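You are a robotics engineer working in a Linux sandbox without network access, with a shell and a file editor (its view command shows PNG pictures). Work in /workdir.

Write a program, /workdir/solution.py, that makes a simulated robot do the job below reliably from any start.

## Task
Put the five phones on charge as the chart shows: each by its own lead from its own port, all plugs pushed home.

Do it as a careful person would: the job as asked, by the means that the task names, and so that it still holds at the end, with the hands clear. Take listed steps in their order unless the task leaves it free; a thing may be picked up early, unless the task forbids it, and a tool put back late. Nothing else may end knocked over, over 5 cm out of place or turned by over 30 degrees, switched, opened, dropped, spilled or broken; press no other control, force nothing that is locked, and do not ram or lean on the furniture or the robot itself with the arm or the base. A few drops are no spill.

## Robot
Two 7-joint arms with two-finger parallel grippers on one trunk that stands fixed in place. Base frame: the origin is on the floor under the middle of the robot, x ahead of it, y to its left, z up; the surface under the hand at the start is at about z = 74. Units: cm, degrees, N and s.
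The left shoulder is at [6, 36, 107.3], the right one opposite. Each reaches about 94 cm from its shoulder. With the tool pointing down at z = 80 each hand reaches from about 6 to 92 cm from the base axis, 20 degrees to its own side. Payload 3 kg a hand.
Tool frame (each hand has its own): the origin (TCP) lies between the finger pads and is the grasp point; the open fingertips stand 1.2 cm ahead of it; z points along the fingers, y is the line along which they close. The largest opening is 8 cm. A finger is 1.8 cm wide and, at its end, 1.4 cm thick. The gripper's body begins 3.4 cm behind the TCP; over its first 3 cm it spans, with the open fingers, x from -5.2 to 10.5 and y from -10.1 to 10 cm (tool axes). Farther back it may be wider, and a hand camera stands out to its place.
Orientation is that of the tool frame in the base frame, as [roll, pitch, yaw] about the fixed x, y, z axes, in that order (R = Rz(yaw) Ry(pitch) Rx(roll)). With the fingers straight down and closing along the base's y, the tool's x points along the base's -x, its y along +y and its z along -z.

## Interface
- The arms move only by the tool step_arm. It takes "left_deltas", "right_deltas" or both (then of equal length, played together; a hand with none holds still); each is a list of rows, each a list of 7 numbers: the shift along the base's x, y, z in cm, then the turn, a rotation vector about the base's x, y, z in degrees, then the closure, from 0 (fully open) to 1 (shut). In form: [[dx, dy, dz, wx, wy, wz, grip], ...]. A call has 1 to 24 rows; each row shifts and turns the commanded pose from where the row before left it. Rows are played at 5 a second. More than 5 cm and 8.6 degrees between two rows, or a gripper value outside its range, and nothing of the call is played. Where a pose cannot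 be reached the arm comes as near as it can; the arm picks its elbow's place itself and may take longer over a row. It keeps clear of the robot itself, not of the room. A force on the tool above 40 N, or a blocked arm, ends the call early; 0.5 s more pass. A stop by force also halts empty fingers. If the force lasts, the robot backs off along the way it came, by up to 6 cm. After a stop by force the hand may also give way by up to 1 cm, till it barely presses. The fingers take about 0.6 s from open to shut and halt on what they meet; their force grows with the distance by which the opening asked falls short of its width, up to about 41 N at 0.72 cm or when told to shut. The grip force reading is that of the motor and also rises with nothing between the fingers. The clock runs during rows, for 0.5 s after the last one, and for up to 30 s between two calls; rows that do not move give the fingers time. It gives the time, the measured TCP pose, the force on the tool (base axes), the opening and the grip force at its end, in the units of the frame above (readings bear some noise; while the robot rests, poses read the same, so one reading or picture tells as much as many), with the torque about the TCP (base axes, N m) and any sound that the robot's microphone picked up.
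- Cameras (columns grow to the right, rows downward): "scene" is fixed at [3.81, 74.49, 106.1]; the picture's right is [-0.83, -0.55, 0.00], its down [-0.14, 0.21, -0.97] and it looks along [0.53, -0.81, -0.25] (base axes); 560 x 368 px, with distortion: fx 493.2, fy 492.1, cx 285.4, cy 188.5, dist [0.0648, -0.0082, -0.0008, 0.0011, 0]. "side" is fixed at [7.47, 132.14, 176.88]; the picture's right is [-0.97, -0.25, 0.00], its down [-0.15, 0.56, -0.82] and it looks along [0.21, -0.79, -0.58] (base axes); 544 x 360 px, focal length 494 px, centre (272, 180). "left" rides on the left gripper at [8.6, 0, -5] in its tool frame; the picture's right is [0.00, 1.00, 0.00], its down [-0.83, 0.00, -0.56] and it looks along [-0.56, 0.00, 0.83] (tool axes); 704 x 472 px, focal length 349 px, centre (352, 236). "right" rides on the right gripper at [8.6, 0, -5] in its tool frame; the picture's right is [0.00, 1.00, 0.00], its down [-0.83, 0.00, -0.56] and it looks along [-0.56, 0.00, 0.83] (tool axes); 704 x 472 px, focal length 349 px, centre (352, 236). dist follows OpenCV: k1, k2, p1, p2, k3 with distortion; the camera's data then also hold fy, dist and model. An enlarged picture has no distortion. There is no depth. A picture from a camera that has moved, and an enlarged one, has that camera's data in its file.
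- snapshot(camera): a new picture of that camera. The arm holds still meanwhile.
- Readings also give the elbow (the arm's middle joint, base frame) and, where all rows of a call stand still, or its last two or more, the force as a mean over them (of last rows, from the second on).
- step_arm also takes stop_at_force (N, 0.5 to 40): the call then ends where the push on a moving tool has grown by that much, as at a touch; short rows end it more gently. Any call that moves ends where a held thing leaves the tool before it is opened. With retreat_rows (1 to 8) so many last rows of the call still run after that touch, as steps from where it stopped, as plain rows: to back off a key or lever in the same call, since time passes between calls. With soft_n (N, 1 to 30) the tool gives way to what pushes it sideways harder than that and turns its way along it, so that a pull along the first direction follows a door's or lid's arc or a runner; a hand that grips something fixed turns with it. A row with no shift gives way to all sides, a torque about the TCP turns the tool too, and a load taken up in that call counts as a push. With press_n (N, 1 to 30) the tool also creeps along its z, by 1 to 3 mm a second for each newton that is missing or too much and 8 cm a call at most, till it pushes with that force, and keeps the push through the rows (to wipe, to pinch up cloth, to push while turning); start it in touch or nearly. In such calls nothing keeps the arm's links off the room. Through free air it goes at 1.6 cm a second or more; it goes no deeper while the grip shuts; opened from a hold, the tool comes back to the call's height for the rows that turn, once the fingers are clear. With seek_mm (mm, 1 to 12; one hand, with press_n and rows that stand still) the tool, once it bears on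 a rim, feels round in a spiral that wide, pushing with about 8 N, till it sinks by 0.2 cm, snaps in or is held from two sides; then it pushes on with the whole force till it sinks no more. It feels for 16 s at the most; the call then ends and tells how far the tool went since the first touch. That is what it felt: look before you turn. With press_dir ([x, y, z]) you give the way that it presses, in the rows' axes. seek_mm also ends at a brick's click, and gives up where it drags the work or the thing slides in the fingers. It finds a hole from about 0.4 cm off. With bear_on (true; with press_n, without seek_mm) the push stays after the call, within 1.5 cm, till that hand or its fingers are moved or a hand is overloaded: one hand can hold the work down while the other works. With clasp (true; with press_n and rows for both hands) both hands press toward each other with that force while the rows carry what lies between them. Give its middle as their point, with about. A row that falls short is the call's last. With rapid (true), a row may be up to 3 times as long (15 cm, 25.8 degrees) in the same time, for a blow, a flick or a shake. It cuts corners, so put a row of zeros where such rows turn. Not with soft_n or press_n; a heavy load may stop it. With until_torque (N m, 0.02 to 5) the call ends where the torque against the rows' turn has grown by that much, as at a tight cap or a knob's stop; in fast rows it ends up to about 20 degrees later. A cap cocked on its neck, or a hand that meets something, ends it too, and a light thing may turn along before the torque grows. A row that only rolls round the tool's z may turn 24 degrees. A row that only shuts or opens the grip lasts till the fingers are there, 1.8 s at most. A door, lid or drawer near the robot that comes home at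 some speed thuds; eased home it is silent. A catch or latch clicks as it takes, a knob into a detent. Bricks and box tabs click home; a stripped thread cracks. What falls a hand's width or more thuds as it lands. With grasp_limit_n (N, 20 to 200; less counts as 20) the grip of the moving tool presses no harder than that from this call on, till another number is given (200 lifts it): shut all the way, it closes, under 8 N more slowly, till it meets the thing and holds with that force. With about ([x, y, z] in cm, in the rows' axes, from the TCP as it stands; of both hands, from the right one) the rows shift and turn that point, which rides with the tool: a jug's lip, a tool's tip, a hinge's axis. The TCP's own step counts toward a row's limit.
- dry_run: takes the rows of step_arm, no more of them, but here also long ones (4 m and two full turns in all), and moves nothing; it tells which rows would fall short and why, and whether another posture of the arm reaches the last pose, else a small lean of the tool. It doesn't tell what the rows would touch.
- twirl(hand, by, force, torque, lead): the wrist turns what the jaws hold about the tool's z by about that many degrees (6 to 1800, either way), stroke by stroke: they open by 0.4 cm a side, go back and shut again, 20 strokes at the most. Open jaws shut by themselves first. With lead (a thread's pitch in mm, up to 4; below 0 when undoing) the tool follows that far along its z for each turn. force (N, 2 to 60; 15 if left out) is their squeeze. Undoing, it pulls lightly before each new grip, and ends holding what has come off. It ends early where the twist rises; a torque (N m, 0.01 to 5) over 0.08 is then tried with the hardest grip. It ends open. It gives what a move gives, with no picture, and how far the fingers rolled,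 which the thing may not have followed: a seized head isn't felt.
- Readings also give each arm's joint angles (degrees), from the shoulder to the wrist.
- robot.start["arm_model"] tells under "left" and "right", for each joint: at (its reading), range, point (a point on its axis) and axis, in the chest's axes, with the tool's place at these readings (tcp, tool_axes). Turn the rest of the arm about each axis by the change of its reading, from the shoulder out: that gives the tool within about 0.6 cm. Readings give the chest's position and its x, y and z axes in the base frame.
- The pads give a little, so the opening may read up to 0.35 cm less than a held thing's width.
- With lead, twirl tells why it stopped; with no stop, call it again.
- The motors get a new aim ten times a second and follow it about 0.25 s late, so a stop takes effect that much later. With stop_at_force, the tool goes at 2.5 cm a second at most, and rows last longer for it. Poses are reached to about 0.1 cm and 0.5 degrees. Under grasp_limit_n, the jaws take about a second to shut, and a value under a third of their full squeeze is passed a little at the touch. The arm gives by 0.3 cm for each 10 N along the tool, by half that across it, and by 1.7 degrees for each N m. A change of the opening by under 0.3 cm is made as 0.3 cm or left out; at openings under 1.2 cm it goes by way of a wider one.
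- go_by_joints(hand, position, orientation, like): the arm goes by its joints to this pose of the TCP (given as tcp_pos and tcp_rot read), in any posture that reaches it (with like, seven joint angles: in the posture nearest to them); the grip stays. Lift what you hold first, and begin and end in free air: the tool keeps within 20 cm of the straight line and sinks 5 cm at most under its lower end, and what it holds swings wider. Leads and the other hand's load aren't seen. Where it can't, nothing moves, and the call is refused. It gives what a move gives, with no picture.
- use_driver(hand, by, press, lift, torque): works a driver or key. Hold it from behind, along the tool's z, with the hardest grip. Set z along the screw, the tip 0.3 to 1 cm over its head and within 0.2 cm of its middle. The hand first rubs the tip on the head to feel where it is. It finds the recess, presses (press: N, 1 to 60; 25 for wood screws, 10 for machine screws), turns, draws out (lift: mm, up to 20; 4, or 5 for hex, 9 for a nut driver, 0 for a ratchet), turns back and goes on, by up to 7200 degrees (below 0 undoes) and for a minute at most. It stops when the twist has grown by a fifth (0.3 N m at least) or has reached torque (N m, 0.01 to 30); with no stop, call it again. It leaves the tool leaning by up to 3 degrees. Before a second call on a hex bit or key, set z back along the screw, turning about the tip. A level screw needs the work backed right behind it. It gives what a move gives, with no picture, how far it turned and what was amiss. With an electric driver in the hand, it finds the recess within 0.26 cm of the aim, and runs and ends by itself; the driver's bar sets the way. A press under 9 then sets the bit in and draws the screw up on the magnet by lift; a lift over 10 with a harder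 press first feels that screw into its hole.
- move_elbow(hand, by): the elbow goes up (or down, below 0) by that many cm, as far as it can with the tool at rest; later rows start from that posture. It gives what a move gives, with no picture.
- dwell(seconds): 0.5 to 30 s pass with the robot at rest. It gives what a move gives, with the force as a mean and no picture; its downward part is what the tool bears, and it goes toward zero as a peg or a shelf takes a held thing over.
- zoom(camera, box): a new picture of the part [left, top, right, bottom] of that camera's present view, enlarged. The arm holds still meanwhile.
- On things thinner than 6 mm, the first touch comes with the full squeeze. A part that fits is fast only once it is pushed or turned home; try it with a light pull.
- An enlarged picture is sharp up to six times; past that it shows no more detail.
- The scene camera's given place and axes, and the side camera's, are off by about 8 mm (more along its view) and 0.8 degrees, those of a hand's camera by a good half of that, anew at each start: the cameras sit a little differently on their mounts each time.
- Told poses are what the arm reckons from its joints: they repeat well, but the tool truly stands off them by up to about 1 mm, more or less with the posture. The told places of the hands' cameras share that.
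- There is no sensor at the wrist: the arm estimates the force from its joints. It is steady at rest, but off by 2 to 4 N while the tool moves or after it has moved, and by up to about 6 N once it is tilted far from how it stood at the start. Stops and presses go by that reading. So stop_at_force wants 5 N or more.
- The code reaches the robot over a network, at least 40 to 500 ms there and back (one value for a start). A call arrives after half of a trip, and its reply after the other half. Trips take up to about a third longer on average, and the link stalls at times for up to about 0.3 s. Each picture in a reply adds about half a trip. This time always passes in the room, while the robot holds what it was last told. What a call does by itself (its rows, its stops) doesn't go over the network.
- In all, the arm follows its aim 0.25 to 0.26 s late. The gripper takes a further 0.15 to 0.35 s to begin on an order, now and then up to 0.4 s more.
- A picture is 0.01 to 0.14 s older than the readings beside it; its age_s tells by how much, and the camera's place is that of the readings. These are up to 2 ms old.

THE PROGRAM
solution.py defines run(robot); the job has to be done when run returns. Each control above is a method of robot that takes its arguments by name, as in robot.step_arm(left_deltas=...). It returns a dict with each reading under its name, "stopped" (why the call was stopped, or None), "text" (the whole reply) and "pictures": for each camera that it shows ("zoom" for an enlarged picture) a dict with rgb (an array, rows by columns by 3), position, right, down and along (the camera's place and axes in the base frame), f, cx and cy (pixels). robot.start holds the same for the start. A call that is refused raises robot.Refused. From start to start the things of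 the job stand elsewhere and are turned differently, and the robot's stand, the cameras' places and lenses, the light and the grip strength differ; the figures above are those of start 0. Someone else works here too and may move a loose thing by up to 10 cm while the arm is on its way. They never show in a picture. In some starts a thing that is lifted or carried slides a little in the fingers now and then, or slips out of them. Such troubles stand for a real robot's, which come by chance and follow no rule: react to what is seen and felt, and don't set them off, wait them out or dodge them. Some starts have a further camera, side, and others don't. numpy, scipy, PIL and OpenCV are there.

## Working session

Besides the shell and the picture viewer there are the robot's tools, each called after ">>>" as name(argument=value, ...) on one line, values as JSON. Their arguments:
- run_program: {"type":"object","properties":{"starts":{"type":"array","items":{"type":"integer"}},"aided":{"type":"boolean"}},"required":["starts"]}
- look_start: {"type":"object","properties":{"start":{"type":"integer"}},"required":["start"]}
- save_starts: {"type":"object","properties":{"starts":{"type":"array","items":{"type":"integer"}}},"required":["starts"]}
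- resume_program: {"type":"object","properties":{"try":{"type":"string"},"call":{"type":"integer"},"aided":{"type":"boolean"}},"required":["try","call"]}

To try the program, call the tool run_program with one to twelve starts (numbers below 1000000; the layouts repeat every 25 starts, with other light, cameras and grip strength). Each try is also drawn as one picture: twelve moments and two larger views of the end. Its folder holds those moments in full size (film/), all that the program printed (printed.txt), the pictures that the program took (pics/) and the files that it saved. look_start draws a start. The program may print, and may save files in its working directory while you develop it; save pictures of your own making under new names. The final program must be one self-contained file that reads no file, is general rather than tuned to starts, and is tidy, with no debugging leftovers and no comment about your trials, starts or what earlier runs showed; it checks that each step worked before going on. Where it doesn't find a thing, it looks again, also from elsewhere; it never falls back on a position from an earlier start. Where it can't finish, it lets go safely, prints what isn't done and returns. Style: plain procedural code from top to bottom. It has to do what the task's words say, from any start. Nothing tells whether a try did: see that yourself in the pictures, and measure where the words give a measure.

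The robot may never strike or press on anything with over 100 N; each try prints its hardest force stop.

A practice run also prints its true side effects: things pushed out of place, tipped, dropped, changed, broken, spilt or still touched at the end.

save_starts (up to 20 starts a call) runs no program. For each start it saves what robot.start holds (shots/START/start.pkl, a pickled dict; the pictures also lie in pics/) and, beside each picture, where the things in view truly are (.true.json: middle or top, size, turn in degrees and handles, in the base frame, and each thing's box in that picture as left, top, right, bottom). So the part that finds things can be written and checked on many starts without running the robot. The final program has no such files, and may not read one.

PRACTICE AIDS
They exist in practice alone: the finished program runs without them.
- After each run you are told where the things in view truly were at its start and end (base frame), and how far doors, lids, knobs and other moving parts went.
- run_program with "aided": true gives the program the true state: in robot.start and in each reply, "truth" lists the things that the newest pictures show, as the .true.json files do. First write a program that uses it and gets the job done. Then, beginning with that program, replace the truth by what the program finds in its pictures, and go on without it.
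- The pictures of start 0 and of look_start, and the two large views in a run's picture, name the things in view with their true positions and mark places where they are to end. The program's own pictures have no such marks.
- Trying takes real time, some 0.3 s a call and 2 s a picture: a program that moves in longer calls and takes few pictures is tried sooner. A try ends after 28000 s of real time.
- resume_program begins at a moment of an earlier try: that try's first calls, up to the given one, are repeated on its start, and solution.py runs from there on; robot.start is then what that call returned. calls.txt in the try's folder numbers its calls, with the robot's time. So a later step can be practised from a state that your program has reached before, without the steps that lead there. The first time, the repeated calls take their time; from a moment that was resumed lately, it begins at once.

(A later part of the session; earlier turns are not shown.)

```bash
cd /workdir && cat src/f_handle.py src/g_run.py
```

```text
# ---------------------------------------------------------------- planning a hold

def hand_outline(opening):
    """Points on the fingers and on the underside of the gripper's body and camera, in the tool frame."""
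    fingers = [(x, sign * y, TIP - back) for back, thick in FINGER for x in (-0.95, 0, 0.95) for sign in (-1, 1)
               for y in opening / 2 + np.linspace(0, thick, 3)]
    body = [(x, y, -3.4) for x in np.linspace(-5.2, 3.5, 7) for y in np.linspace(-10.1, 10.1, 13)]
    camera = [(x, y, -3.7) for x in (5, 7, 9, 10.5) for y in (-3, 0, 3)]
    return np.array(fingers + body + camera)


def clearance(job, pose, opening):
    """Least distance of the hand from the fixtures and the seated plugs as it comes to pose along its fingers."""
    boxes = np.array(list(fixture_boxes(job)) + [seated_box(job, end, 3.0) for end in job.seated])
    turn = hand_turn(*pose[3:])
    points = np.concatenate([turn.apply(hand_outline(opening) - [0, 0, back]) for back in range(6)]) + pose[:3]
    boxes = boxes[(boxes[:, 0] < points.max(0) + 1).all(1) & (boxes[:, 1] > points.min(0) - 1).all(1)]
    outside = np.maximum(np.maximum(boxes[:, None, 0] - points, points - boxes[:, None, 1]), 0)
    return np.linalg.norm(outside, axis=2).min(initial=1.0)


def within_reach(job, hand, pose):
    """Whether a hand can work at pose with its fingers down, and leave room for the other hand."""
    offset = pose[:2] - [SHOULDER[0], SHOULDER[1] * SIDE[hand]]
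    return (np.linalg.norm(offset) < REACH and abs(pose[3] - bearing(offset)) < 155
            and -16 < SIDE[hand] * pose[1] - min(SIDE[hand] * job.middle, 0) + 2
            and abs(pose[1] - job.middle) < 50)


def foreign(view, lead, points):
    """Share of the given points that other leads cover."""
    return np.mean(np.max([read_map(view, share, points) for name, share in view.shares.items() if name != lead],
                          axis=0) > 0.55)


def touches_plugs(plugs, pose, opening):
    """Whether fingers that come down at pose and shut would meet one of the plugs."""
    for plug in plugs:
        offset = laid_out(plug.place, plug.yaw, np.linspace(-1.8, 2.0, 9), [-plug.width / 2, plug.width / 2]) - pose[:3]
        along, across = np.abs(offset @ heading(pose[3])), np.abs(offset @ heading(pose[3] + 90))
        if ((along < 1.05) & (across < opening / 2 + 1.55)).any():
            return True
    return False


def plug_hold(job, view, plug, hand):
    """Hand pose and opening with which to take a plug by its sides, or None if something is in the way."""
    if foreign(view, plug.lead, laid_out(plug.place, plug.yaw, np.linspace(-1.1, 1.1, 23), [-0.15, 0, 0.15])) > 0.08:
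        return None
    others = [other for other in view.plugs if np.linalg.norm(other.place - plug.place) > 0.8]
    for yaw in (plug.yaw, wrap(plug.yaw + 180)):
        for spare, roll in ((1.0, 0), (0.6, 0), (0.6, 5), (0.6, -5)):
            pose, opening = pose_at(plug.place - GRIP_BACK * heading(plug.yaw), yaw, 0, roll), plug.width + spare
            pose[2] = TABLE + TIP + 0.1 + (opening / 2 + FINGER[0][1]) * np.sin(np.radians(abs(roll)))
            if (within_reach(job, hand, pose) and clearance(job, pose, opening) > 0.2
                    and not touches_plugs(others, pose, opening)):
                return SimpleNamespace(pose=pose, opening=opening, forward=yaw == plug.yaw)
    return None


def cable_spots(view, lead):
    """Points along the bare, fairly straight stretches of a lead, each with the cable's heading there."""
    own = view.points[view.shares[lead] > 0.5]
    spots, free = [], np.ones(len(own), bool)
    for plug in view.plugs:
        free &= np.linalg.norm(own - plug.place, axis=1) > 3.0
    while free.any():
        distance = np.linalg.norm(own - own[free.argmax()], axis=1)
        free &= distance > 0.7
        near = own[distance < 1.3]
        if len(near) * view.step ** 2 > 0.4:
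            spread, axes = np.linalg.eigh(np.cov(near[:, :2].T))
            if spread[0] < 0.2 ** 2 and spread[1] > 0.55 ** 2:
                spots.append((near.mean(0), bearing(axes[:, 1])))
    return spots


def cable_hold(job, view, lead, near):
    """The best way to get at a lead's cable close to the point near: pinched, or hooked from behind."""
    options = []
    for place, yaw in cable_spots(view, lead):
        cost = np.linalg.norm(place - near) + job.chance.uniform(0, 2)
        crowd = foreign(view, lead, laid_out(place, yaw, np.linspace(-1, 1, 9), np.linspace(-2.3, 2.3, 31)))
        for turn in (yaw, wrap(yaw + 180)):
            options.append((cost + 100 * crowd + abs(turn) / 60, "pinch", raised(pose_at(place, turn), TABLE + TIP)))
        if place[0] > job.front - 4.5 and abs(heading(yaw)[1]) > 0.7:
            for beyond in (0.9, 0.6, 0.35):
                heel = np.array([place[0] + beyond, place[1], TABLE])
                pose = pose_at(heel - hand_turn(0, HOOK_PITCH).apply([0.9, 0, TIP]), 0, HOOK_PITCH)
                options.append((cost + 12 - 6 * beyond, "hook", pose))
    for _, way, pose in sorted(options, key=lambda option: option[0]):
        opening = 1.7 if way == "pinch" else 0.0
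        hands = [hand for hand in hands_for(pose) if within_reach(job, hand, pose)]
        if hands and clearance(job, pose, opening) > 0.15 and not touches_plugs(view.plugs, pose, opening):
            return SimpleNamespace(hand=hands[0], way=way, pose=pose, opening=opening)
    return None


def hands_for(*poses):
    """The hands, the one on whose side the poses lie first."""
    return HANDS if sum(pose[1] for pose in poses) > 0 else HANDS[::-1]


def clear_place(job, view, lead, near, hands):
    """A free patch of table close to the point near, which the hands reach and the lead allows."""
    taken = np.max([share for name, share in view.shares.items() if name != lead], axis=0) > 0.55
    room = distance_transform_edt(~taken)[::5, ::5] * view.step
    points = view.points[::5, ::5]
    score = np.minimum(room, 4.0) - 0.08 * np.linalg.norm(points[..., :2] - near[:2], axis=2)
    score += job.chance.uniform(0, 0.4, score.shape)
    allowed = ((points[..., 0] < job.front - 7) & (points[..., 0] > job.edge + 6)
               & (np.abs(points[..., 1] - job.middle) < 40))
    allowed &= (points[..., 0] < job.front - 12) | (np.abs(points[..., 1] - job.ports[:, 1].mean()) > 21)
    for end in job.seated:
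        if end[0] == lead:
            allowed &= np.linalg.norm(points - job.sockets[end], axis=2) < 38
    places = points[allowed][np.argsort(-score[allowed])]
    return next((place for place in places if all(within_reach(job, hand, pose_at(place)) for hand in hands)),
                places[0])


# ---------------------------------------------------------------- handling

def approach(job, hand, pose, opening, *later):
    """Parks the other hand and brings this one from above to pose; True if it got there."""
    other = HANDS[hand == "left"]
    farthest = SIDE[other] * max(SIDE[other] * goal[1] for goal in (pose, *later))
    parked, above = park_pose(job, other, farthest), raised(pose, pose[2] + 7)
    job.closure[hand] = 1.0 - opening / FULL_OPENING
    if abs(parked[1] - hand_pose(job, other)[1]) > 12:
        move(job, other, parked)
    move_both(job, {other: [parked], hand: [above]})
    return move(job, hand, pose)


def lower(job, hand, pose):
    """Brings the fingers down along their length to pose, or to what they touch before; gives the height left."""
    inward = np.r_[hand_turn(*pose[3:]).apply([0, 0, 1]), 0, 0, 0]
    if not move(job, hand, pose - 5.5 * inward):
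        return np.inf
    if clearance(job, pose, FULL_OPENING * (1 - job.closure[hand])) > 0.8:
        move(job, hand, pose - 2.0 * inward, pace=2.0)
    move(job, hand, pose - 0.9 * inward, pace=0.5, stop_at_force=9)
    move(job, hand, pose, pace=0.2, stop_at_force=6)
    return hand_pose(job, hand)[2] - pose[2]


def withdraw(job, hand):
    """Takes the hand up along its fingers, clear of everything on the table."""
    pose = hand_pose(job, hand)
    inward = np.r_[hand_turn(*pose[3:]).apply([0, 0, 1]), 0, 0, 0]
    clear = pose - max(TABLE + 8 - pose[2], 0) * inward
    move(job, hand, clear, pose_at([clear[0], clear[1], TABLE + 16], clear[3]), pace=3.0)


def let_go(job, hand):
    set_opening(job, hand, max(job.reading[hand + "_gripper_width"] + 0.6, 1.4))
    withdraw(job, hand)


def held_kind(width, slack):
    """Which kind of plug the fingers hold squarely by its sides at this opening, if any."""
    return next((kind for kind, size in PLUGS.items() if abs(width - size["held"]) < slack), None)


def grip_plug(job, hand, hold):
    """Shuts the fingers on a plug, higher up if a cable or the table spoils the hold; gives their opening."""
    width = set_opening(job, hand, 0.0)
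    for _ in range(2):
        if held_kind(width, 0.035) or width < 1.0:
            break
        set_opening(job, hand, hold.opening)
        move(job, hand, raised(hold.pose, TABLE + TIP + CABLE + 0.04))
        width = set_opening(job, hand, 0.0)
    return width


def carry(job, hand, goal):
    """Carries what the hand holds over the other leads to above goal; True if it still holds it."""
    width, start = job.reading[hand + "_gripper_width"], raised(hand_pose(job, hand), CARRY_Z)
    goal = raised(goal, CARRY_Z)
    way = [start] + [np.r_[min(pose[0], job.front - 6), pose[1:4], 0, 0] for pose in (start, goal)] + [goal]
    return move(job, hand, *way, pace=2.5) and abs(job.reading[hand + "_gripper_width"] - width) < 0.2


def lay_down(job, hand, place, yaw, roll=0.0):
    """Puts the held plug on the table; with roll, leaning, so that one which stands on its side falls flat."""
    goal = pose_at([place[0], place[1], TABLE + TIP + 0.15 + 2.4 * np.sin(np.radians(abs(roll)))], yaw, 0, roll)
    if carry(job, hand, pose_at(place, yaw)) and move(job, hand, raised(goal, goal[2] + 2.5), pace=2.0):
        move(job, hand, goal, pace=0.3, stop_at_force=7)
    set_opening(job, hand, 2.4)
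    withdraw(job, hand)


def drag_cable(job, view, lead, near):
    """Draws a lead, by its cable, toward free table, so that the plug at near can be taken."""
    hold = cable_hold(job, view, lead, near)
    if hold is None:
        return
    hand, start = hold.hand, hold.pose
    if approach(job, hand, raised(start, TABLE + 9), hold.opening) and lower(job, hand, start - [0, 0, 0.15, 0, 0, 0]) < 0.8:
        start = raised(start, hand_pose(job, hand)[2] + 0.06)
        if hold.way == "hook":
            move(job, hand, start, start - [start[0] - job.front + 7, 0, 0, 0, 0, 0], pace=0.5, stop_at_force=15)
        elif move(job, hand, start) and 0.05 < set_opening(job, hand, 0.0) < 0.55:
            away = (start[:3] - near) * [1, 1, 0] / np.linalg.norm(start[:2] - near[:2])
            drawn = raised(start + np.r_[min(4 * away[0], 0), 4 * away[1], 0, 0, 0, 0], start[2] + 1.0)
            goal = raised(start + np.r_[clear_place(job, view, lead, near + 4 * away, [hand]) - near, 0, 0, 0], drawn[2])
            for pose in (drawn, goal):
                pose[0] = np.clip(pose[0], job.edge + 3, job.front - 6)
            way = [pose for pose in (drawn, goal) if clearance(job, pose, hold.opening) > 0.2]
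            move(job, hand, raised(start, drawn[2]), *way, pace=0.5, stop_at_force=12)
    if hold.way == "pinch":
        set_opening(job, hand, hold.opening)
    withdraw(job, hand)


def body_ends(pic, pose, top):
    """Where the held plug's top face begins and ends, ahead of the TCP, if that face lies at height top."""
    along = np.arange(-2.2, 3.0, 0.02)
    points = laid_out(np.array([pose[0], pose[1], top]), pose[3], along, np.linspace(-0.3, 0.3, 25))
    shade = np.log(np.nan_to_num(sample(pic["rgb"], project(pic, points))).mean(1) + 12)
    edge = np.r_[np.zeros(3), np.linalg.norm(shade[6:] - shade[:-6], axis=1), np.zeros(3)]
    ends = []
    for side in (along < -0.1, along > 0.8):
        order = np.nonzero(side)[0][::1 if along[side][0] > 0 else -1]
        first = np.argmax(edge[order] > max(0.45 * edge[order].max(), 0.06))
        ends.append(along[order[first + np.argmax(edge[order[first:first + 10]])]])
    return ends


def push(job, hand, start, depth, force):
    """Pushes the held plug straight ahead from start until it meets that force; True if it snapped home."""
    move(job, hand, start)
    move(job, hand, start + [depth, 0, 0, 0, 0, 0], pace=0.2, stop_at_force=force)
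    return "snap" in str(job.reading.get("heard"))


def plug_in(job, hand, end, drop):
    """Takes the held plug, whose axis lies drop below the TCP, to its socket and pushes it home."""
    size, socket = PLUGS[end[1]], job.sockets[end]
    ahead = BODY / 2 + GRIP_BACK
    ready = pose_at(socket + [-ahead - size["nose"] - 1.1, 0, drop])
    if not (carry(job, hand, ready - [0.8, 0, 0, 0, 0, 0]) and move(job, hand, ready, pace=1.5)):
        return False
    pic, pose = picture(job, hand, ready[:3] + [0.8, 0, -drop], 4.6), hand_pose(job, hand)
    rear, front = body_ends(pic, pose, pose[2] - drop + size["height"] / 2)
    point, clarity = sight_socket(pic, socket, end[1], 0.35)
    if clarity > 1.4:
        ready[1] = at_height(pic, point, SOCKET_Z)[1]
    ready[0] += 0.6
    for aside, rise in PROBES:
        start = ready + [0, aside, rise, 0, 0, 0]
        if push(job, hand, start, size["nose"] + 2.0, 26):
            job.seated[end] = (hand, hand_pose(job, hand))
            return True
        if abs(job.reading[hand + "_gripper_width"] - size["held"]) > 0.2:
            return False
        stuck = hand_pose(job, hand)
        if stuck[0] - ready[0] > 0.85 and push(job, hand, stuck, 2.0, 33):
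            job.seated[end] = (hand, hand_pose(job, hand))
            return True
        move(job, hand, np.r_[ready[0], hand_pose(job, hand)[1:3], 0, 0, 0], pace=0.6)
    return False


def take_turn(job, view, end, plug, hand):
    """Looks closely at a plug, picks it up, and plugs it in or lays it where it is easier to take."""
    lead, hold = end[0], plug_hold(job, view, plug, hand)
    look = raised(hold.pose + np.r_[4.0 * heading(hold.pose[3]), 0, 0, 0], TABLE + 8.6) * [1, 1, 1, 1, 0, 0]
    goals = [pose_at(job.sockets[end])] if within_reach(job, hand, pose_at(job.sockets[end])) else []
    if not approach(job, hand, look, hold.opening, *goals):
        return withdraw(job, hand)
    close = top_view(job, [picture(job, hand)], plug.place - 7, plug.place + 7, 0.05)
    close.plugs = find_plugs(close)
    plug = next((seen for seen in close.plugs if seen.lead == lead and np.linalg.norm(seen.place - plug.place) < 2), None)
    if plug is None:
        return withdraw(job, hand)
    hold = plug_hold(job, close, plug, hand)
    if hold is None:
        job.hemmed_in.add(end)
        return withdraw(job, hand)
    job.closure[hand] = 1.0 - hold.opening / FULL_OPENING
    if lower(job, hand, hold.pose) > 0.45:
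        job.hemmed_in.add(end)
        return withdraw(job, hand)
    width = grip_plug(job, hand, hold)
    kind, height = held_kind(width, 0.08), hand_pose(job, hand)[2] - TABLE
    if kind is None and not 0.55 < width < 1.0:
        job.hemmed_in.add(end)
        set_opening(job, hand, hold.opening)
        return withdraw(job, hand)
    end = (lead, kind or end[1])
    socket = pose_at(job.sockets[end])
    if kind and hold.forward and end not in job.seated and within_reach(job, hand, socket):
        if plug_in(job, hand, end, height - PLUGS[kind]["height"] / 2):
            return let_go(job, hand)
    if job.reading[hand + "_gripper_width"] < 0.5:
        return let_go(job, hand)
    taker = next((one for one in (hand, *HANDS) if within_reach(job, one, socket)), hand)
    place = clear_place(job, view, lead, hand_pose(job, hand), [hand, taker])
    outward = np.clip(bearing(place - [job.edge, job.middle, 0]), -80, 80)
    lay_down(job, hand, place, outward if hold.forward else np.sign(hold.pose[3] or 1) * 100,
             0 if kind else job.chance.choice([-24, 24]))


# ---------------------------------------------------------------- the job

def loose_plugs(job, view):
    """The plug on the table that each end which isn't seated yet most likely is."""
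    matched = {}
    for lead in LEAD_TONES:
        kinds = [kind for kind in PLUGS if (lead, kind) not in job.seated]
        plugs = [plug for plug in view.plugs if plug.lead == lead][:len(kinds)]
        if plugs:
            misfit = [[(plug.width - PLUGS[kind]["width"]) ** 2 * (plug.width > 1.05) for kind in kinds] for plug in plugs]
            for i, j in zip(*linear_sum_assignment(misfit)):
                matched[lead, kinds[j]] = plugs[i]
    return matched


def rank(job, end):
    """Order of work: the table's left half is cleared first, so that no seated lead lies over a loose plug."""
    phone = job.sockets[end[0], "oval"][1] - job.ports[:, 1].mean()
    if end[1] == "oval":
        return (1 if phone > 0 else 3) + abs(phone) / 200
    return (2 if phone > 0 else 0) - np.sign(phone) * (job.sockets[end][1] - job.ports[:, 1].mean()) / 100


def stray_point(job, view, lead):
    """The point of a lead that lies farthest out of the open table, where a hidden plug will be."""
    points = view.points[cv2.blur(view.shares[lead].astype(np.float32), (3, 3)) > 0.55]
    for end in job.seated:
        if end[0] == lead:
            points = points[np.linalg.norm(points - job.sockets[end], axis=1) > 9]
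    if not len(points):
        return None
    return points[np.argmax(np.max([points[:, 0] - job.front, job.edge - points[:, 0],
                                    np.abs(points[:, 1] - job.middle) - 54], axis=0))]


def next_step(job, view):
    """Works on the end whose turn it is: plugs it in, or brings it to where it can be taken."""
    plugs = loose_plugs(job, view)
    waiting = [end for end in job.sockets if end not in job.seated and job.tries[end] < TRIES]
    end = min(waiting, key=lambda end: rank(job, end) + 0.4 * max(job.tries[end] - 2, 0))
    job.tries[end] += 1
    plug, hands = plugs.get(end), []
    if plug is not None and end not in job.hemmed_in:
        socket = pose_at(job.sockets[end])
        holds = {hand: plug_hold(job, view, plug, hand) for hand in hands_for(plug.place, socket)}
        hands = sorted((hand for hand in holds if holds[hand]),
                       key=lambda hand: (not holds[hand].forward, not within_reach(job, hand, socket)))
    job.hemmed_in.discard(end)
    if hands:
        take_turn(job, view, end, plug, hands[0])
        return
    near = plug.place if plug is not None else stray_point(job, view, end[0])
    if near is not None:
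        drag_cable(job, view, end[0], near)


def new_job(robot):
    job = SimpleNamespace(robot=robot, reading=robot.start, chance=np.random.default_rng(0), lens={}, table={},
                          closure={}, mount={}, phones={}, ports=None, chart=None, sockets={}, seated={},
                          tries=Counter(), hemmed_in=set())
    for hand in HANDS:
        pic = robot.start["pictures"][hand]
        job.lens[hand] = dict(f=pic["f"], cx=pic["cx"], cy=pic["cy"], size=np.array(pic["rgb"].shape[1::-1], float))
        job.closure[hand], job.mount[hand], job.table[hand] = 0.0, np.zeros(4), None
    return job


def work(job):
    while True:
        view = overview(job)
        if all(end in job.seated or job.tries[end] >= TRIES for end in job.sockets):
            return
        next_step(job, view)


def run(robot):
    job = new_job(robot)
    missing = survey(job)
    if missing:
        print(f"Not done: no phone is on charge, because I could not find {missing}.")
        return
    work(job)
    for lead, kind in job.sockets:
        if (lead, kind) not in job.seated:
            print(f"Not done: the {kind} plug of the {lead} lead is not in its socket.")
```

```bash
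cd /workdir && cat src/c_fixed.py src/d_leads.py
```

```text
# ---------------------------------------------------------------- cameras, phones, charger and chart

def pad_corner(pic, inward):
    """Slopes of the rays to a finger pad's innermost point and to the edge at its tip, or None."""
    light = cv2.GaussianBlur(pic["rgb"].astype(np.float32).max(2), (0, 0), 1.5)
    dark, bright = np.percentile(light, [8, 70])
    pad = cv2.morphologyEx((light < dark + 0.4 * (bright - dark)).astype(np.uint8), cv2.MORPH_OPEN,
                           np.ones((15, 15), np.uint8))
    count, labels, stats, _ = cv2.connectedComponentsWithStats(pad)
    if count < 2:
        return None
    pad = labels == 1 + np.argmax(stats[1:, cv2.CC_STAT_AREA])
    top = np.argmax(pad.any(1))
    columns = np.nonzero(pad[top:top + int(0.13 * pic["f"])].any(0))[0]
    inner = columns.max() if inward > 0 else columns.min()
    span = (inner - inward * np.linspace(0.05, 0.09, 20) * pic["f"]).astype(int)
    if top < 3 or not 3 < inner < pad.shape[1] - 4 or span.min() < 0 or span.max() >= pad.shape[1]:
        return None
    edge = np.median(np.argmax(pad[:, span], axis=0))
    return (inner - pic["cx"]) / pic["f"], (edge - pic["cy"]) / pic["f"]


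def mount_error(first, second):
    """Where a hand camera truly sits (right, down, along, roll), from pictures of its two open pads."""
    a, b = pad_corner(first, 1), pad_corner(second, -1)
    if a is None or b is None:
        return None
    depth = FULL_OPENING / (b[0] - a[0])
    along = PAD_DEPTH - depth
    error = np.array([-depth * (a[0] + b[0]) / 2, PAD_EDGE_DROP - (PAD_EDGE_DEPTH - along) * (a[1] + b[1]) / 2,
                      along, (a[1] - b[1]) / (b[0] - a[0] + 0.14)])
    error[0] += error[3] * 3.9
    return error if np.abs(error[:3]).max() < 1.3 and abs(error[3]) < 0.03 else None


def case_template(step):
    """Weights that answer to the near end of a phone's case seen from above; anchored at its socket."""
    x, y = np.meshgrid(np.arange(-1.0, 6.0, step), np.arange(-4.4, 4.41, step), indexing="ij")
    ahead, aside = 1.0 - x, np.abs(y) - 2.5
    outside = np.hypot(np.maximum(ahead, 0), np.maximum(aside, 0)) + np.minimum(np.maximum(ahead, aside), 0) - 1.0
    parts = []
    for part in (x < 0.9, (x > 1.5) & (y > 0), (x > 1.5) & (y < 0)):
        ring = part & (outside < 0.0) & (outside > -0.4)
        flank = part & (((outside > 0.25) & (outside < 0.7)) | ((outside < -0.65) & (outside > -1.1)))
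        parts.append((ring / ring.sum() - flank / flank.sum()).astype(np.float32))
    return parts, (int(round(4.4 / step)), int(round(1.0 / step)))


def find_phones(pics):
    """Rough socket place of each phone that the pictures from above show, by its case's colour."""
    step = 0.1
    xs, ys = np.arange(35.0, 92.0, step), np.arange(-70.0, 70.0, step)
    parts, anchor = case_template(step)
    found = {}
    for pic in pics:
        tone = tones(sample(pic["rgb"], project(pic, grid_points(xs, ys, PHONE_TOP - 0.1))), pic["table"])
        for name, wanted in PHONE_TONES.items():
            if name == "grey":
                neutral = ramp(np.hypot(tone[..., 1] - wanted[1], tone[..., 2] - wanted[2]), 0.2, 0.08)
                share = np.nan_to_num(neutral * ramp(tone[..., 0], -0.8, -0.25))
            else:
                share = ramp(hue_share(tone, wanted, 16.0), 0.35, 0.8)
            answers = np.array([cv2.filter2D(share.astype(np.float32), -1, part, anchor=anchor) for part in parts])
            score = (answers.min(0) + answers.mean(0)) / 2
            i, j = np.unravel_index(score.argmax(), score.shape)
            if score[i, j] > max(0.25, found.get(name, (0.0,))[0]):
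                found[name] = (float(score[i, j]), np.array([xs[i], ys[j], SOCKET_Z]))
    return {name: place for name, (_, place) in found.items()}


def find_ports(pic, front, middle):
    """Rough places of the charger's five ports, from left to right, in a picture of its face; or None."""
    step = 0.05
    xs, ys = front + np.arange(-5.0, 5.0, step), middle + np.arange(-14.0, 14.0, step)
    light = np.log(pic["rgb"].astype(np.float32).mean(2) + 4)
    level = {rise: np.nan_to_num(sample(light, project(pic, grid_points(xs, ys, SOCKET_Z + rise))))
             for rise in (-0.9, -0.5, -0.15, 0.15, 0.5)}
    inside = cv2.dilate(cv2.blur(np.maximum(level[-0.15], level[0.15]), (5, 1)), np.ones((1, 15), np.uint8))
    beside = cv2.blur((level[-0.15] + level[0.15]) / 2, (5, 1))
    around = [cv2.blur(level[rise], (21, 1)) for rise in (-0.9, -0.5, 0.5)]
    darker = np.min(around + [np.roll(beside, 19, 1), np.roll(beside, -19, 1)], axis=0) - inside
    darker = np.clip(darker, -0.1, 0.3)
    best = (0.05, None)
    for yaw in np.arange(-12.0, 12.1, 1.0):
        offsets = np.outer(PORT_PITCH * np.arange(2, -3, -1), heading(yaw + 90))
        score = np.mean([np.roll(darker, -np.round(o[:2] / step).astype(int), (0, 1)) for o in offsets], axis=0)
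        score = cv2.GaussianBlur(score, (0, 0), 1.5)
        i, j = np.unravel_index(score.argmax(), score.shape)
        if score[i, j] > best[0]:
            best = (score[i, j], np.array([xs[i], ys[j], SOCKET_Z]) + offsets)
    return best[1]


def sight_socket(pic, place, kind, search):
    """Point of a socket's face, close to place, at which the picture shows its hole, and how clear that is."""
    step = 0.01
    size = PLUGS[kind]
    half = np.array(size["hole"]) / 2
    across, upward = (np.arange(-reach, reach, step) for reach in half + size["rim"] + search + 0.05)
    points = place + across[:, None] * heading(90) + upward[:, None, None] * UP
    face = cv2.GaussianBlur(np.log(sample(pic["rgb"], project(pic, points)) + 12), (0, 0), 1.2)
    edges = []
    for axis, window in ((1, (1, int(1.5 * half[1] / step))), (0, (int(1.5 * half[0] / step), 1))):
        slope = cv2.blur(np.nan_to_num(np.gradient(face, axis=axis)), window)
        edges.append(np.sqrt(np.linalg.norm(slope, axis=2) + 1e-4))
    sides = []
    for axis, edge, reach in ((1, edges[0], half[0]), (0, edges[1], half[1])):
        for sign in (-1, 1):
            sides.append(sum(np.roll(edge, sign * int(round(r / step)), axis) for r in (reach, reach + size["rim"])))
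    score = np.mean(sides, axis=0) + 0.5 * np.min(sides, axis=0)
    inner = np.ix_(np.abs(upward) <= search, np.abs(across) <= search)
    score = cv2.GaussianBlur(score, (0, 0), 1.0)[inner]
    i, j = np.unravel_index(score.argmax(), score.shape)
    return points[inner][i, j], float(score[i, j] / np.median(score))


def at_height(pic, point, z):
    """The point of the camera's ray through point that lies at height z."""
    ray = point - pic["position"]
    return pic["position"] + ray * (z - pic["position"][2]) / ray[2]


def port_boxes(tone):
    """The chart's five dark port labels, top row first, as (middle, half of the long side) in pixels."""
    light = cv2.GaussianBlur(tone[..., 0], (0, 0), 0.8)
    paper = cv2.morphologyEx(light, cv2.MORPH_CLOSE, np.ones((45, 45), np.uint8))
    dark = (light < paper - 0.6) & (np.hypot(tone[..., 1], tone[..., 2]) < 0.45)
    boxes = []
    for outline in cv2.findContours(dark.astype(np.uint8), cv2.RETR_LIST, cv2.CHAIN_APPROX_SIMPLE)[0]:
        middle, (a, b), angle = cv2.minAreaRect(outline)
        if a < b:
            a, b, angle = b, a, angle + 90
        axis = heading(angle)[:2] * np.sign(heading(angle)[0])
        if 40 < a < 160 and 1.8 < a / max(b, 1) < 3.6 and axis[0] > 0.9 and cv2.contourArea(outline) > 0.8 * a * b:
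            boxes.append((np.array(middle), axis * a / 2))
    for middle, half in boxes:
        column = [box for box in boxes if abs(box[0][0] - middle[0]) < 1.2 * half[0]
                  and abs(box[0][1] - middle[1]) < 3.2 * half[0]]
        if len(column) == 5:
            return sorted(column, key=lambda box: -box[0][1])
    return None


def read_chart(pic):
    """(lead, phone) for ports 1 to 5, from the colours drawn in each row of the chart; or None."""
    tone = tones(pic["rgb"], pic["table"])
    boxes = port_boxes(tone)
    if boxes is None:
        return None
    columns = []
    for palette, plain, start, end in ((LEAD_TONES, "white", 1.1, 4.0), (PHONE_TONES, "grey", 4.5, 6.5)):
        names = list(palette)
        shares = np.zeros((5, 5))
        for row, (middle, half) in enumerate(boxes):
            along, across = np.meshgrid(np.linspace(start, end, 90), np.linspace(-0.4, 0.4, 25))
            band = sample(tone, middle - along[..., None] * half + across[..., None] * [-half[1], half[0]])
            shares[row] = [0.0 if name == plain else np.mean(hue_share(band, palette[name]) > 0.55) for name in names]
        rows, chosen = linear_sum_assignment(-shares)
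        if np.sort(shares[rows, chosen])[1] < 0.04:
            return None
        columns.append([names[k] for k in chosen])
    return list(zip(*columns))



# ---------------------------------------------------------------- leads on the table

def fixture_boxes(job):
    """The phones, their racks and the charger, as (lowest corner, highest corner)."""
    boxes = []
    for x, y, _ in job.phones.values():
        boxes.append(([x, y - 3.5, SOCKET_Z - 0.7], [x + 15, y + 3.5, PHONE_TOP]))
        boxes.append(([x + 1.4, y - 4.6, TABLE], [x + 15, y + 4.6, PHONE_TOP]))
    low, high = job.ports.min(0), job.ports.max(0)
    boxes.append(([low[0], low[1] - 2.6, TABLE], [high[0] + 12, high[1] + 2.6, CHARGER_TOP]))
    boxes.append(([low[0] + 1, low[1] - 6, TABLE], [high[0] + 12, high[1] + 6, TABLE + 0.6]))
    return np.array(boxes)


def seated_box(job, end, tail):
    """The room that a plug takes up in its socket, with so many cm behind its body."""
    size = PLUGS[end[1]]
    half = np.array([0.0, size["width"], size["height"]]) / 2
    return np.array([job.sockets[end] - half - [BODY + tail, 0, 0], job.sockets[end] + half])


def hidden_by(pic, boxes):
    """Mask of the pixels that show the hand's own fingers or one of the boxes."""
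    hidden = np.zeros(pic["rgb"].shape[:2], np.uint8)
    hidden[max(int(pic["cy"] + 0.27 * pic["f"]), 0):] = 1
    for low, high in boxes:
        corners = np.array(np.meshgrid(*zip(low - 0.25, high + 0.25))).reshape(3, -1).T
        corners = np.clip(project(pic, corners), -1e4, 1e4).astype(np.int32)
        cv2.fillConvexPoly(hidden, cv2.convexHull(corners), 1)
    return hidden


def lead_shares(tone):
    shares = {lead: hue_share(tone, wanted) for lead, wanted in LEAD_TONES.items() if lead != "white"}
    tint = np.hypot(tone[..., 1] - LEAD_TONES["white"][1], tone[..., 2] - LEAD_TONES["white"][2])
    shares["white"] = np.nan_to_num(ramp(tone[..., 0], 0.04, 0.24) * ramp(tint, 0.24, 0.16))
    return shares


def table_edge(pic, front):
    """x of the table's near edge, from a picture taken above it."""
    xs = front + np.arange(-36.0, -15.0, 0.1)
    strip = sample(pic["rgb"], project(pic, grid_points(xs, pic["position"][1] + np.arange(-16.0, 16.0, 0.2), TABLE)))
    tone = median_filter(np.median(np.nan_to_num(tones(strip, pic["table"])), axis=1), (31, 1)) * [0.4, 1, 1]
    jump = np.linalg.norm(tone[6:] - tone[:-6], axis=1)
    steps = np.nonzero(jump > max(0.1, 0.4 * jump.max()))[0]
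    return float(xs[steps.max()] + 0.1 if len(steps) else xs[0])


def top_view(job, pics, low, high, step):
    """Map of a part of the table: for each lead, how much of its colour each cell shows."""
    xs, ys = np.arange(low[0], high[0], step), np.arange(low[1], high[1], step)
    points = grid_points(xs, ys, TABLE + 0.6)
    boxes = list(fixture_boxes(job)) + [seated_box(job, end, 0.3) for end in job.seated]
    tone = np.full(points.shape, np.nan, np.float32)
    nearest = np.full(points.shape[:2], np.inf)
    for pic in pics:
        pixels = project(pic, points)
        seen = (sample(hidden_by(pic, boxes), pixels) < 0.01) & (points[..., 0] > job.edge + 0.3)
        if seen.sum() < 100:
            continue
        rgb = sample(cv2.GaussianBlur(pic["rgb"].astype(np.float32), (0, 0), pic["f"] / 700), pixels)
        closest = distance_transform_edt(~seen, return_distances=False, return_indices=True)
        coarse = cv2.resize(rgb[tuple(closest)], None, fx=step / 0.3, fy=step / 0.3, interpolation=cv2.INTER_AREA)
        table = cv2.medianBlur(np.pad(coarse, ((11, 11), (11, 11), (0, 0)), "reflect").astype(np.uint8), 23)
        table = cv2.resize(cv2.blur(table.astype(np.float32), (3, 3))[11:-11, 11:-11], seen.shape[::-1])
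        aside = np.where(seen, np.abs(points[..., 1] - pic["position"][1]), np.inf)
        tone[aside < nearest] = tones(rgb, table + 0.5)[aside < nearest]
        nearest = np.minimum(nearest, aside)
    return SimpleNamespace(points=points, step=step, shares=lead_shares(tone), seen=np.isfinite(nearest))


def read_map(view, layer, points):
    cells = (np.asarray(points)[..., :2] - view.points[0, 0, :2]) / view.step
    return np.nan_to_num(sample(layer, cells[..., ::-1]))


def laid_out(place, yaw, along, across):
    """Grid of points about place, with rows along the heading yaw and columns across it."""
    return place + np.asarray(along)[:, None, None] * heading(yaw) + np.asarray(across)[:, None] * heading(yaw + 90)


def plug_template(width, step):
    """Weights for a plug seen from above: its body and tail count for it, a cable past its nose against."""
    fine = step / 4
    along, across = np.meshgrid(np.arange(-3.2, 3.2, fine) + fine / 2, np.arange(-1.0, 1.0, fine) + fine / 2,
                                indexing="ij")
    half = np.select([along > 2.2, along > BODY / 2, along > -BODY / 2, along > -2.1], [0.22, 0, width / 2, 0.28], 0.15)
    weights = ((np.abs(across) < half) * np.where(along > 2.2, -1, 1)).astype(np.float32)
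    return cv2.resize(weights, None, fx=0.25, fy=0.25, interpolation=cv2.INTER_AREA) * step ** 2


def fit_plug(view, lead, near):
    """The plug outline that best matches the lead's colour about a point."""
    own = view.shares[lead]
    covered = np.max([share for name, share in view.shares.items() if name != lead], axis=0)
    value = np.where(view.seen, 2 * own - 1 + 0.8 * (1 - own) * ramp(covered, 0.4, 0.8), 0.0)
    along, across = np.arange(-4.4, 4.4, view.step), np.arange(-1.8, 1.8, view.step)
    best = SimpleNamespace(score=-np.inf, yaw=0.0)
    for turns, widths in ((np.arange(0, 360, 10), (0.85, 1.3, 1.6)), (np.arange(-8, 9), np.arange(0.8, 1.81, 0.1))):
        templates = [plug_template(width, view.step) for width in widths]
        for yaw in best.yaw + turns:
            points = laid_out(near, yaw, along, across)
            patch = read_map(view, value, points)
            for width, template in zip(widths, templates):
                _, score, _, (j, i) = cv2.minMaxLoc(cv2.matchTemplate(patch, template, cv2.TM_CCORR))
                if score > best.score:
                    place = (points[i, j] + points[i + template.shape[0] - 1, j + template.shape[1] - 1]) / 2
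                    best = SimpleNamespace(lead=lead, score=score, place=place, yaw=wrap(yaw), width=width)
    return best


def find_plugs(view):
    """The loose plugs in a map, the clearest first."""
    plugs = []
    for lead, share in view.shares.items():
        thick = cv2.GaussianBlur(share.astype(np.float32), (0, 0), 0.45 / view.step)
        own = []
        for _ in range(5):
            peak = view.points[np.unravel_index(thick.argmax(), thick.shape)]
            if thick.max() < 0.48:
                break
            plug = fit_plug(view, lead, peak)
            thick[np.linalg.norm(view.points - peak, axis=2) < 2.0] = 0
            if plug.score > PLUG_SCORE and all(np.linalg.norm(plug.place - other.place) > 2.0 for other in own):
                own.append(plug)
        plugs += own
    return sorted(plugs, key=lambda plug: -plug.score)
```

```bash
cd /workdir && cat src/e_survey.py dev.py build.py; ls runs/012_start59 | head -100 | tr '\n' ' '; cat pk.py
```

```text
# ---------------------------------------------------------------- getting to know the bench

def overview_poses(job):
    """Poses from which the two hand cameras see the table in front of the phones between them."""
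    return {hand: camera_over([job.front - 15, job.middle + 22 * SIDE[hand], TABLE + 36], -25.0) for hand in HANDS}


def park_pose(job, hand, other_y):
    """Where a hand waits while the other one works as far over as other_y."""
    aside = max(30.0, SIDE[hand] * job.middle + 24, SIDE[hand] * other_y + 28)
    return pose_at([50.0, SIDE[hand] * min(aside, SIDE[hand] * job.middle + 42), TABLE + 32])


def look_from(job, poses):
    for hand in poses:
        job.closure[hand] = 0.0
    move_both(job, {hand: [pose] for hand, pose in poses.items()})
    return [picture(job, hand) for hand in poses]


def note_phones(job, found):
    job.phones.update(found)
    places = np.array(list(job.phones.values()))
    job.front = float(np.median(places[:, 0]))
    job.middle = float(places[:, 1].min() + places[:, 1].max()) / 2


def first_look(job):
    """Finds the phones roughly, from wherever the bench stands; True if all were seen."""
    for x, y, pitch in ((50, 0, 0), (50, 0, -14), (54, 8, 0), (54, -8, 0), (50, 8, -14), (50, -8, -14)):
        poses = {hand: pose_at([x, y + 21 * SIDE[hand] - 2, TABLE + 31], 0, pitch) for hand in HANDS}
        pics = look_from(job, poses)
        for hand, pic in zip(HANDS, pics):
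            job.table[hand] = pic["table"] = table_colour(pic, 44, 50)
        found = find_phones(pics)
        if found:
            note_phones(job, found)
        if len(job.phones) == len(PHONE_TONES):
            return True
    return False


def calibrate_cameras(job):
    for shift in (0, -3, 2):
        missing = [hand for hand in HANDS if not job.mount[hand].any()]
        if not missing:
            return
        move_both(job, {hand: [camera_over([job.front - 20 + shift, job.middle + (22 + shift) * SIDE[hand],
                                            TABLE + 28])] for hand in missing})
        for hand in missing:
            error = mount_error(*pad_pictures(job, hand))
            if error is not None:
                job.mount[hand] = error


def sight(pic, place, kind, search):
    """A socket's place made exact from a picture of its face; None if its hole isn't clear."""
    for _ in range(2):
        point, clarity = sight_socket(pic, place, kind, search)
        place = at_height(pic, point, SOCKET_Z)
    return place if clarity > 1.4 else None


def survey_phones(job):
    """Finds the phones' sockets from above and then from the front; True if all were seen."""
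    pics = look_from(job, overview_poses(job))
    for hand, pic in zip(HANDS, pics):
        job.table[hand] = pic["table"] = table_colour(pic, job.front - 24, job.front - 6)
    job.edge = max(table_edge(pic, job.front) for pic in pics)
    note_phones(job, find_phones(pics))
    wanted = set(job.phones)
    for back, aside in ((5, 0), (7, 3), (7, -3)):
        groups = {hand: [name for name in wanted if (job.phones[name][1] - job.middle) * SIDE[hand] > 0]
                  for hand in HANDS}
        poses = {hand: pose_at([job.front - back, np.mean([job.phones[name][1] for name in names]) + aside,
                                TABLE + 11], 0, 20) for hand, names in groups.items() if names}
        for hand, pic in zip(poses, look_from(job, poses)):
            for name in groups[hand]:
                place = sight(pic, job.phones[name], "oval", 0.7)
                if place is not None:
                    note_phones(job, {name: place})
                    wanted.remove(name)
        if not wanted:
            break
    return not wanted


def survey_charger(job):
    """Finds the ports in the widest gap between the phones, and reads the chart behind them."""
    ys = np.sort([place[1] for place in job.phones.values()])
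    gap = np.argmax(np.diff(ys))
    middle = (ys[gap] + ys[gap + 1]) / 2
    hand, other = HANDS if middle > 0 else HANDS[::-1]
    move(job, other, raised(hand_pose(job, other), TABLE + 20), park_pose(job, other, middle))
    for back, aside in ((5, 0), (7, 2), (4, -2)):
        pic, = look_from(job, {hand: pose_at([job.front - back, middle + aside, TABLE + 12], 0, 20)})
        rough = find_ports(pic, job.front, middle)
        if rough is not None:
            exact = [sight(pic, place, "flat", 0.4) for place in rough]
            misses = [place - guess for place, guess in zip(exact, rough) if place is not None]
            job.ports = rough + (np.median(misses, axis=0) if len(misses) > 2 else 0)
            break
    for back, z, pitch in ((10, 32, 33), (6, 34, 30), (14, 33, 36), (8, 29, 38)):
        pic, = look_from(job, {hand: camera_over([job.front - back, middle, TABLE + z], pitch)})
        job.chart = read_chart(pic)
        if job.chart:
            break
    return job.ports is not None and job.chart is not None


def survey(job):
    """Finds every socket, and which end of which lead belongs in it; gives what wasn't found, if anything."""
    if not first_look(job):
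        return "the five phones"
    calibrate_cameras(job)
    survey_phones(job)
    if not survey_charger(job):
        return "the charger's ports or the chart"
    for port, (lead, phone) in zip(job.ports, job.chart):
        job.sockets[lead, "flat"], job.sockets[lead, "oval"] = port, job.phones[phone]
    return None


def overview(job):
    """Map of the whole table in front of the phones, with the loose plugs on it."""
    pics = look_from(job, overview_poses(job))
    for end in list(job.seated):
        if not any(shows_seated(job, pic, end) for pic in pics):
            del job.seated[end]
    view = top_view(job, pics, [job.edge, job.middle - 54], [job.front + 3, job.middle + 54], 0.1)
    view.plugs = find_plugs(view)
    return view


def shows_seated(job, pic, end):
    """Whether the picture shows the lead's colour where its plug's body lies in the socket."""
    body = laid_out(job.sockets[end] + [-1.4, 0, 0.3], 0, np.linspace(-0.6, 0.6, 7), np.linspace(-0.3, 0.3, 5))
    table = laid_out(job.sockets[end] * [1, 1, 0] + [-3, 0, TABLE], 0, np.linspace(-3, 0, 15), np.linspace(-5, 5, 40))
    body, table = (sample(pic["rgb"], project(pic, points)).reshape(-1, 3) for points in (body, table))
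    if np.isnan(table).any() or np.isnan(body).any():
        return False
    return np.mean(lead_shares(tones(body, np.median(table, axis=0)))[end[0]] > 0.4) > 0.4


# ================= development hooks
import pickle, time, functools
np.set_printoptions(precision=2,suppress=True,linewidth=200)
DEV=SimpleNamespace(n=0,job=None,calls=0,log=open('log.txt','w'),save=True)
def say(*a):
    print(f"[{DEV.calls} {DEV.job.reading['t']:.0f}]",*a,file=DEV.log,flush=True)
def keep(fname, obj):
    if DEV.save: pickle.dump(obj, open(fname+'.pkl','wb'))
class Spy:
    def __init__(s, robot): s.r=robot; s.truth={}; s.last={}; s.Refused=robot.Refused; s.start=robot.start
    def __getattr__(s, n):
        f=getattr(s.r,n)
        def g(**k):
            r=f(**k); DEV.calls+=1
            if n in('snapshot','zoom'):
                s.last={t['name']:t for t in r.get('truth') or []}; s.truth.update(s.last)
            if r.get('heard') and r['heard']!='snap': say('      HEARD',r['heard'])
            if r.get('stopped') and 'as was asked' not in r['stopped']: say('      STOPPED',r['stopped'][:130])
            if n=='step_arm':
                if 'short' in r['text']: say('      SHORT',[l for l in r['text'].split('\n') if 'short' in l][0][:200])
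                for h in HANDS:
                    e=r[h+'_elbow']
                    if e[1]*SIDE[h]>46 or e[2]<112: say('      ELBOW',h,e,r[h+'_tcp_pos'])
            return r
        return g
def state(job): return {k:v for k,v in vars(job).items() if k not in('robot','reading')}
def rel(p):
    p=np.array(p,float); p[:3]-=[DEV.job.front,DEV.job.middle,TABLE]; return p
def hook(name, before=None, after=None):
    f=globals()[name]
    def g(*a,**k):
        if before: before(*a,**k)
        r=f(*a,**k)
        if after: after(r,*a,**k)
        return r
    globals()[name]=g
def _pic(r,job,hand,around=None,size=None):
    keep(f'p{DEV.calls:03d}_{hand}',dict(r,truth=job.robot.last,hand=hand_pose(job,hand)))
hook('picture',after=_pic)
def _over(r,job):
    keep(f's{DEV.calls:03d}',state(job))
    say('overview seated',len(job.seated),' '.join(f"{p.lead[0]}({rel(p.place)[0]:.0f},{rel(p.place)[1]:.0f},{p.yaw:.0f},{p.width:.1f})" for p in r.plugs))
hook('overview',after=_over)
def _surv(r,job):
    say('survey',r,job.mount,job.chart); say('  front',getattr(job,'front',0),getattr(job,'middle',0),getattr(job,'edge',0))
    if not r: say('  ',{k:(round(v[0],2),round(v[1],2)) for k,v in job.phones.items()}.__repr__().replace('np.float64',''),job.ports[[0,4],:2].ravel())
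hook('survey',after=_surv)
hook('take_turn',before=lambda job,view,end,plug,hand: say('TURN',end,hand,'try',job.tries[end]))
hook('drag_cable',before=lambda job,view,lead,near: say('DRAG',lead,rel(near)))
hook('cable_hold',after=lambda r,*a: say('   hold',r and (r.hand,r.way,rel(r.pose))))
hook('lower',after=lambda r,job,hand,pose: say('   lower',rel(pose),'left %.2f'%r))
hook('set_opening',after=lambda r,job,hand,o: o==0 and say('   width',r))
hook('lay_down',before=lambda job,hand,place,yaw,roll=0: say('   LAY',rel(place),round(yaw),roll))
def _ends(r,pic,pose,top):
    say('   ends %.2f %.2f len %.2f mid %.2f'%(r[0],r[1],r[1]-r[0],(r[0]+r[1])/2),'drop+top %.2f'%(pose[2]-top),[(np.array(t['centre'])-pose[:3],t['tilt']) for n,t in DEV.job.robot.last.items() if 'plug' in n and np.linalg.norm(np.array(t['centre'])-pose[:3])<2])
hook('body_ends',after=_ends)
def _ss(r,pic,place,kind,search):
    if search==0.35: say('   socket',r[0]-place,'%.1f'%r[1])
hook('sight_socket',after=_ss)
hook('push',after=lambda r,job,hand,start,depth,force: say('   push',force,r,(hand_pose(job,hand)-start)[:3],job.reading[hand+'_gripper_width']))
_new_job=new_job
def new_job(robot):
    DEV.job=_new_job(Spy(robot)); return DEV.job
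_run=run
def run(robot):
    t0=time.time()
    if RESUME is None: _run(robot)
    else:
        job=DEV.job=SimpleNamespace(robot=Spy(robot),reading=robot.start,**pickle.loads(RESUME[1])); DEV.calls=RESUME[0]
        job.reading=robot.dwell(seconds=0.5); DEV.calls+=1
        work(job)
    job=DEV.job
    print('seated',len(job.seated),'turns',sum(job.tries.values()),'t',job.reading['t'],'real',round(time.time()-t0))
import sys,glob,ast,builtins
src=''.join(open(f).read() for f in sorted(glob.glob('/workdir/src/*.py')))
mode=sys.argv[1] if len(sys.argv)>1 else 'dev'
if mode!='final':
    src+=open('/workdir/dev.py').read()
    if mode=='resume':
        D,n=sys.argv[2],int(sys.argv[3]); src+=f"RESUME=({n},{open(f'{D}/s{n:03d}.pkl','rb').read()!r})\n"
    else: src+='RESUME=None\n'
open('/workdir/solution.py','w').write(src)
import symtable
g={}; exec(compile(src.replace("open('log.txt','w')","None"),'s','exec'),g)
def walk(t):
    for s in t.get_symbols():
        if s.is_global() and s.is_referenced() and s.get_name() not in g and not hasattr(builtins,s.get_name()): print('undefined',s.get_name(),'in',t.get_name())
    for c in t.get_children(): walk(c)
walk(symtable.symtable(src,'s','exec')); print(len(src.split('\n')),'lines')
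calls.txt film film.png log.txt p002_left.pkl p003_right.pkl p010_left.pkl p011_right.pkl p013_left.pkl p014_right.pkl p017_left.pkl p019_left.pkl p021_left.pkl p023_left.pkl p024_right.pkl p028_left.pkl p036_left.pkl p042_left.pkl p043_right.pkl p047_left.pkl p055_left.pkl p097_left.pkl p098_right.pkl p102_left.pkl p110_left.pkl p152_left.pkl p153_right.pkl p157_left.pkl p165_left.pkl p207_left.pkl p208_right.pkl p212_left.pkl p220_left.pkl p226_left.pkl p227_right.pkl p231_left.pkl p239_left.pkl p248_left.pkl p249_right.pkl p253_left.pkl p261_left.pkl p303_left.pkl p304_right.pkl p308_left.pkl p315_left.pkl p321_left.pkl p322_right.pkl p326_left.pkl p334_left.pkl p340_left.pkl p341_right.pkl p345_left.pkl p357_left.pkl p358_right.pkl p361_right.pkl p373_left.pkl p374_right.pkl p378_left.pkl p386_left.pkl p392_left.pkl p393_right.pkl p396_right.pkl p408_left.pkl p409_right.pkl p413_left.pkl p421_left.pkl p427_left.pkl p428_right.pkl p431_right.pkl p443_left.pkl p444_right.pkl p447_right.pkl p455_right.pkl p461_left.pkl p462_right.pkl p465_right.pkl p473_right.pkl p479_left.pkl p480_right.pkl p484_left.pkl p492_left.pkl p501_left.pkl p502_right.pkl p505_right.pkl p513_right.pkl p519_left.pkl p520_right.pkl pics printed.txt s024.pkl s043.pkl s098.pkl s153.pkl s208.pkl s227.pkl s249.pkl s304.pkl s322.pkl s341.pkl s358.pkl import sys,pickle,cv2
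from mont import mont
out,cols,sc=sys.argv[1],int(sys.argv[2]),float(sys.argv[3])
ims=[]
for f in sys.argv[4:]:
    im=pickle.load(open(f,'rb'))['rgb'][:,:,::-1].copy(); cv2.putText(im,f[-34:-4],(4,16),0,0.5,(0,0,255),1); ims.append(im)
cv2.imwrite(out,mont(ims,cols,sc))
```

```bash
cd /workdir && D=runs/012_start59; python3 pk.py view/a.png 3 0.7 $D/p036_left.pkl $D/p047_left.pkl $D/p055_left.pkl $D/p102_left.pkl $D/p110_left.pkl $D/p165_left.pkl $D/p220_left.pkl $D/p239_left.pkl $D/p455_right.pkl; sed -n 44,66p $D/calls.txt | cut -c1-260
```

```text
44 57.9 s step_arm
45 61.1 s step_arm
46 62.2 s step_arm
47 62.3 s snapshot
48 64.0 s step_arm
49 65.0 s step_arm
50 66.3 s step_arm
51 67.9 s step_arm
52 69.4 s step_arm
53 73.3 s step_arm
54 74.4 s step_arm
55 74.5 s zoom
56 75.5 s step_arm
57 78.9 s step_arm
58 79.7 s step_arm
59 82.5 s step_arm
60 83.9 s step_arm
61 84.8 s step_arm
62 88.3 s step_arm
63 89.1 s step_arm
64 91.9 s step_arm
65 93.3 s step_arm
66 94.2 s step_arm
```

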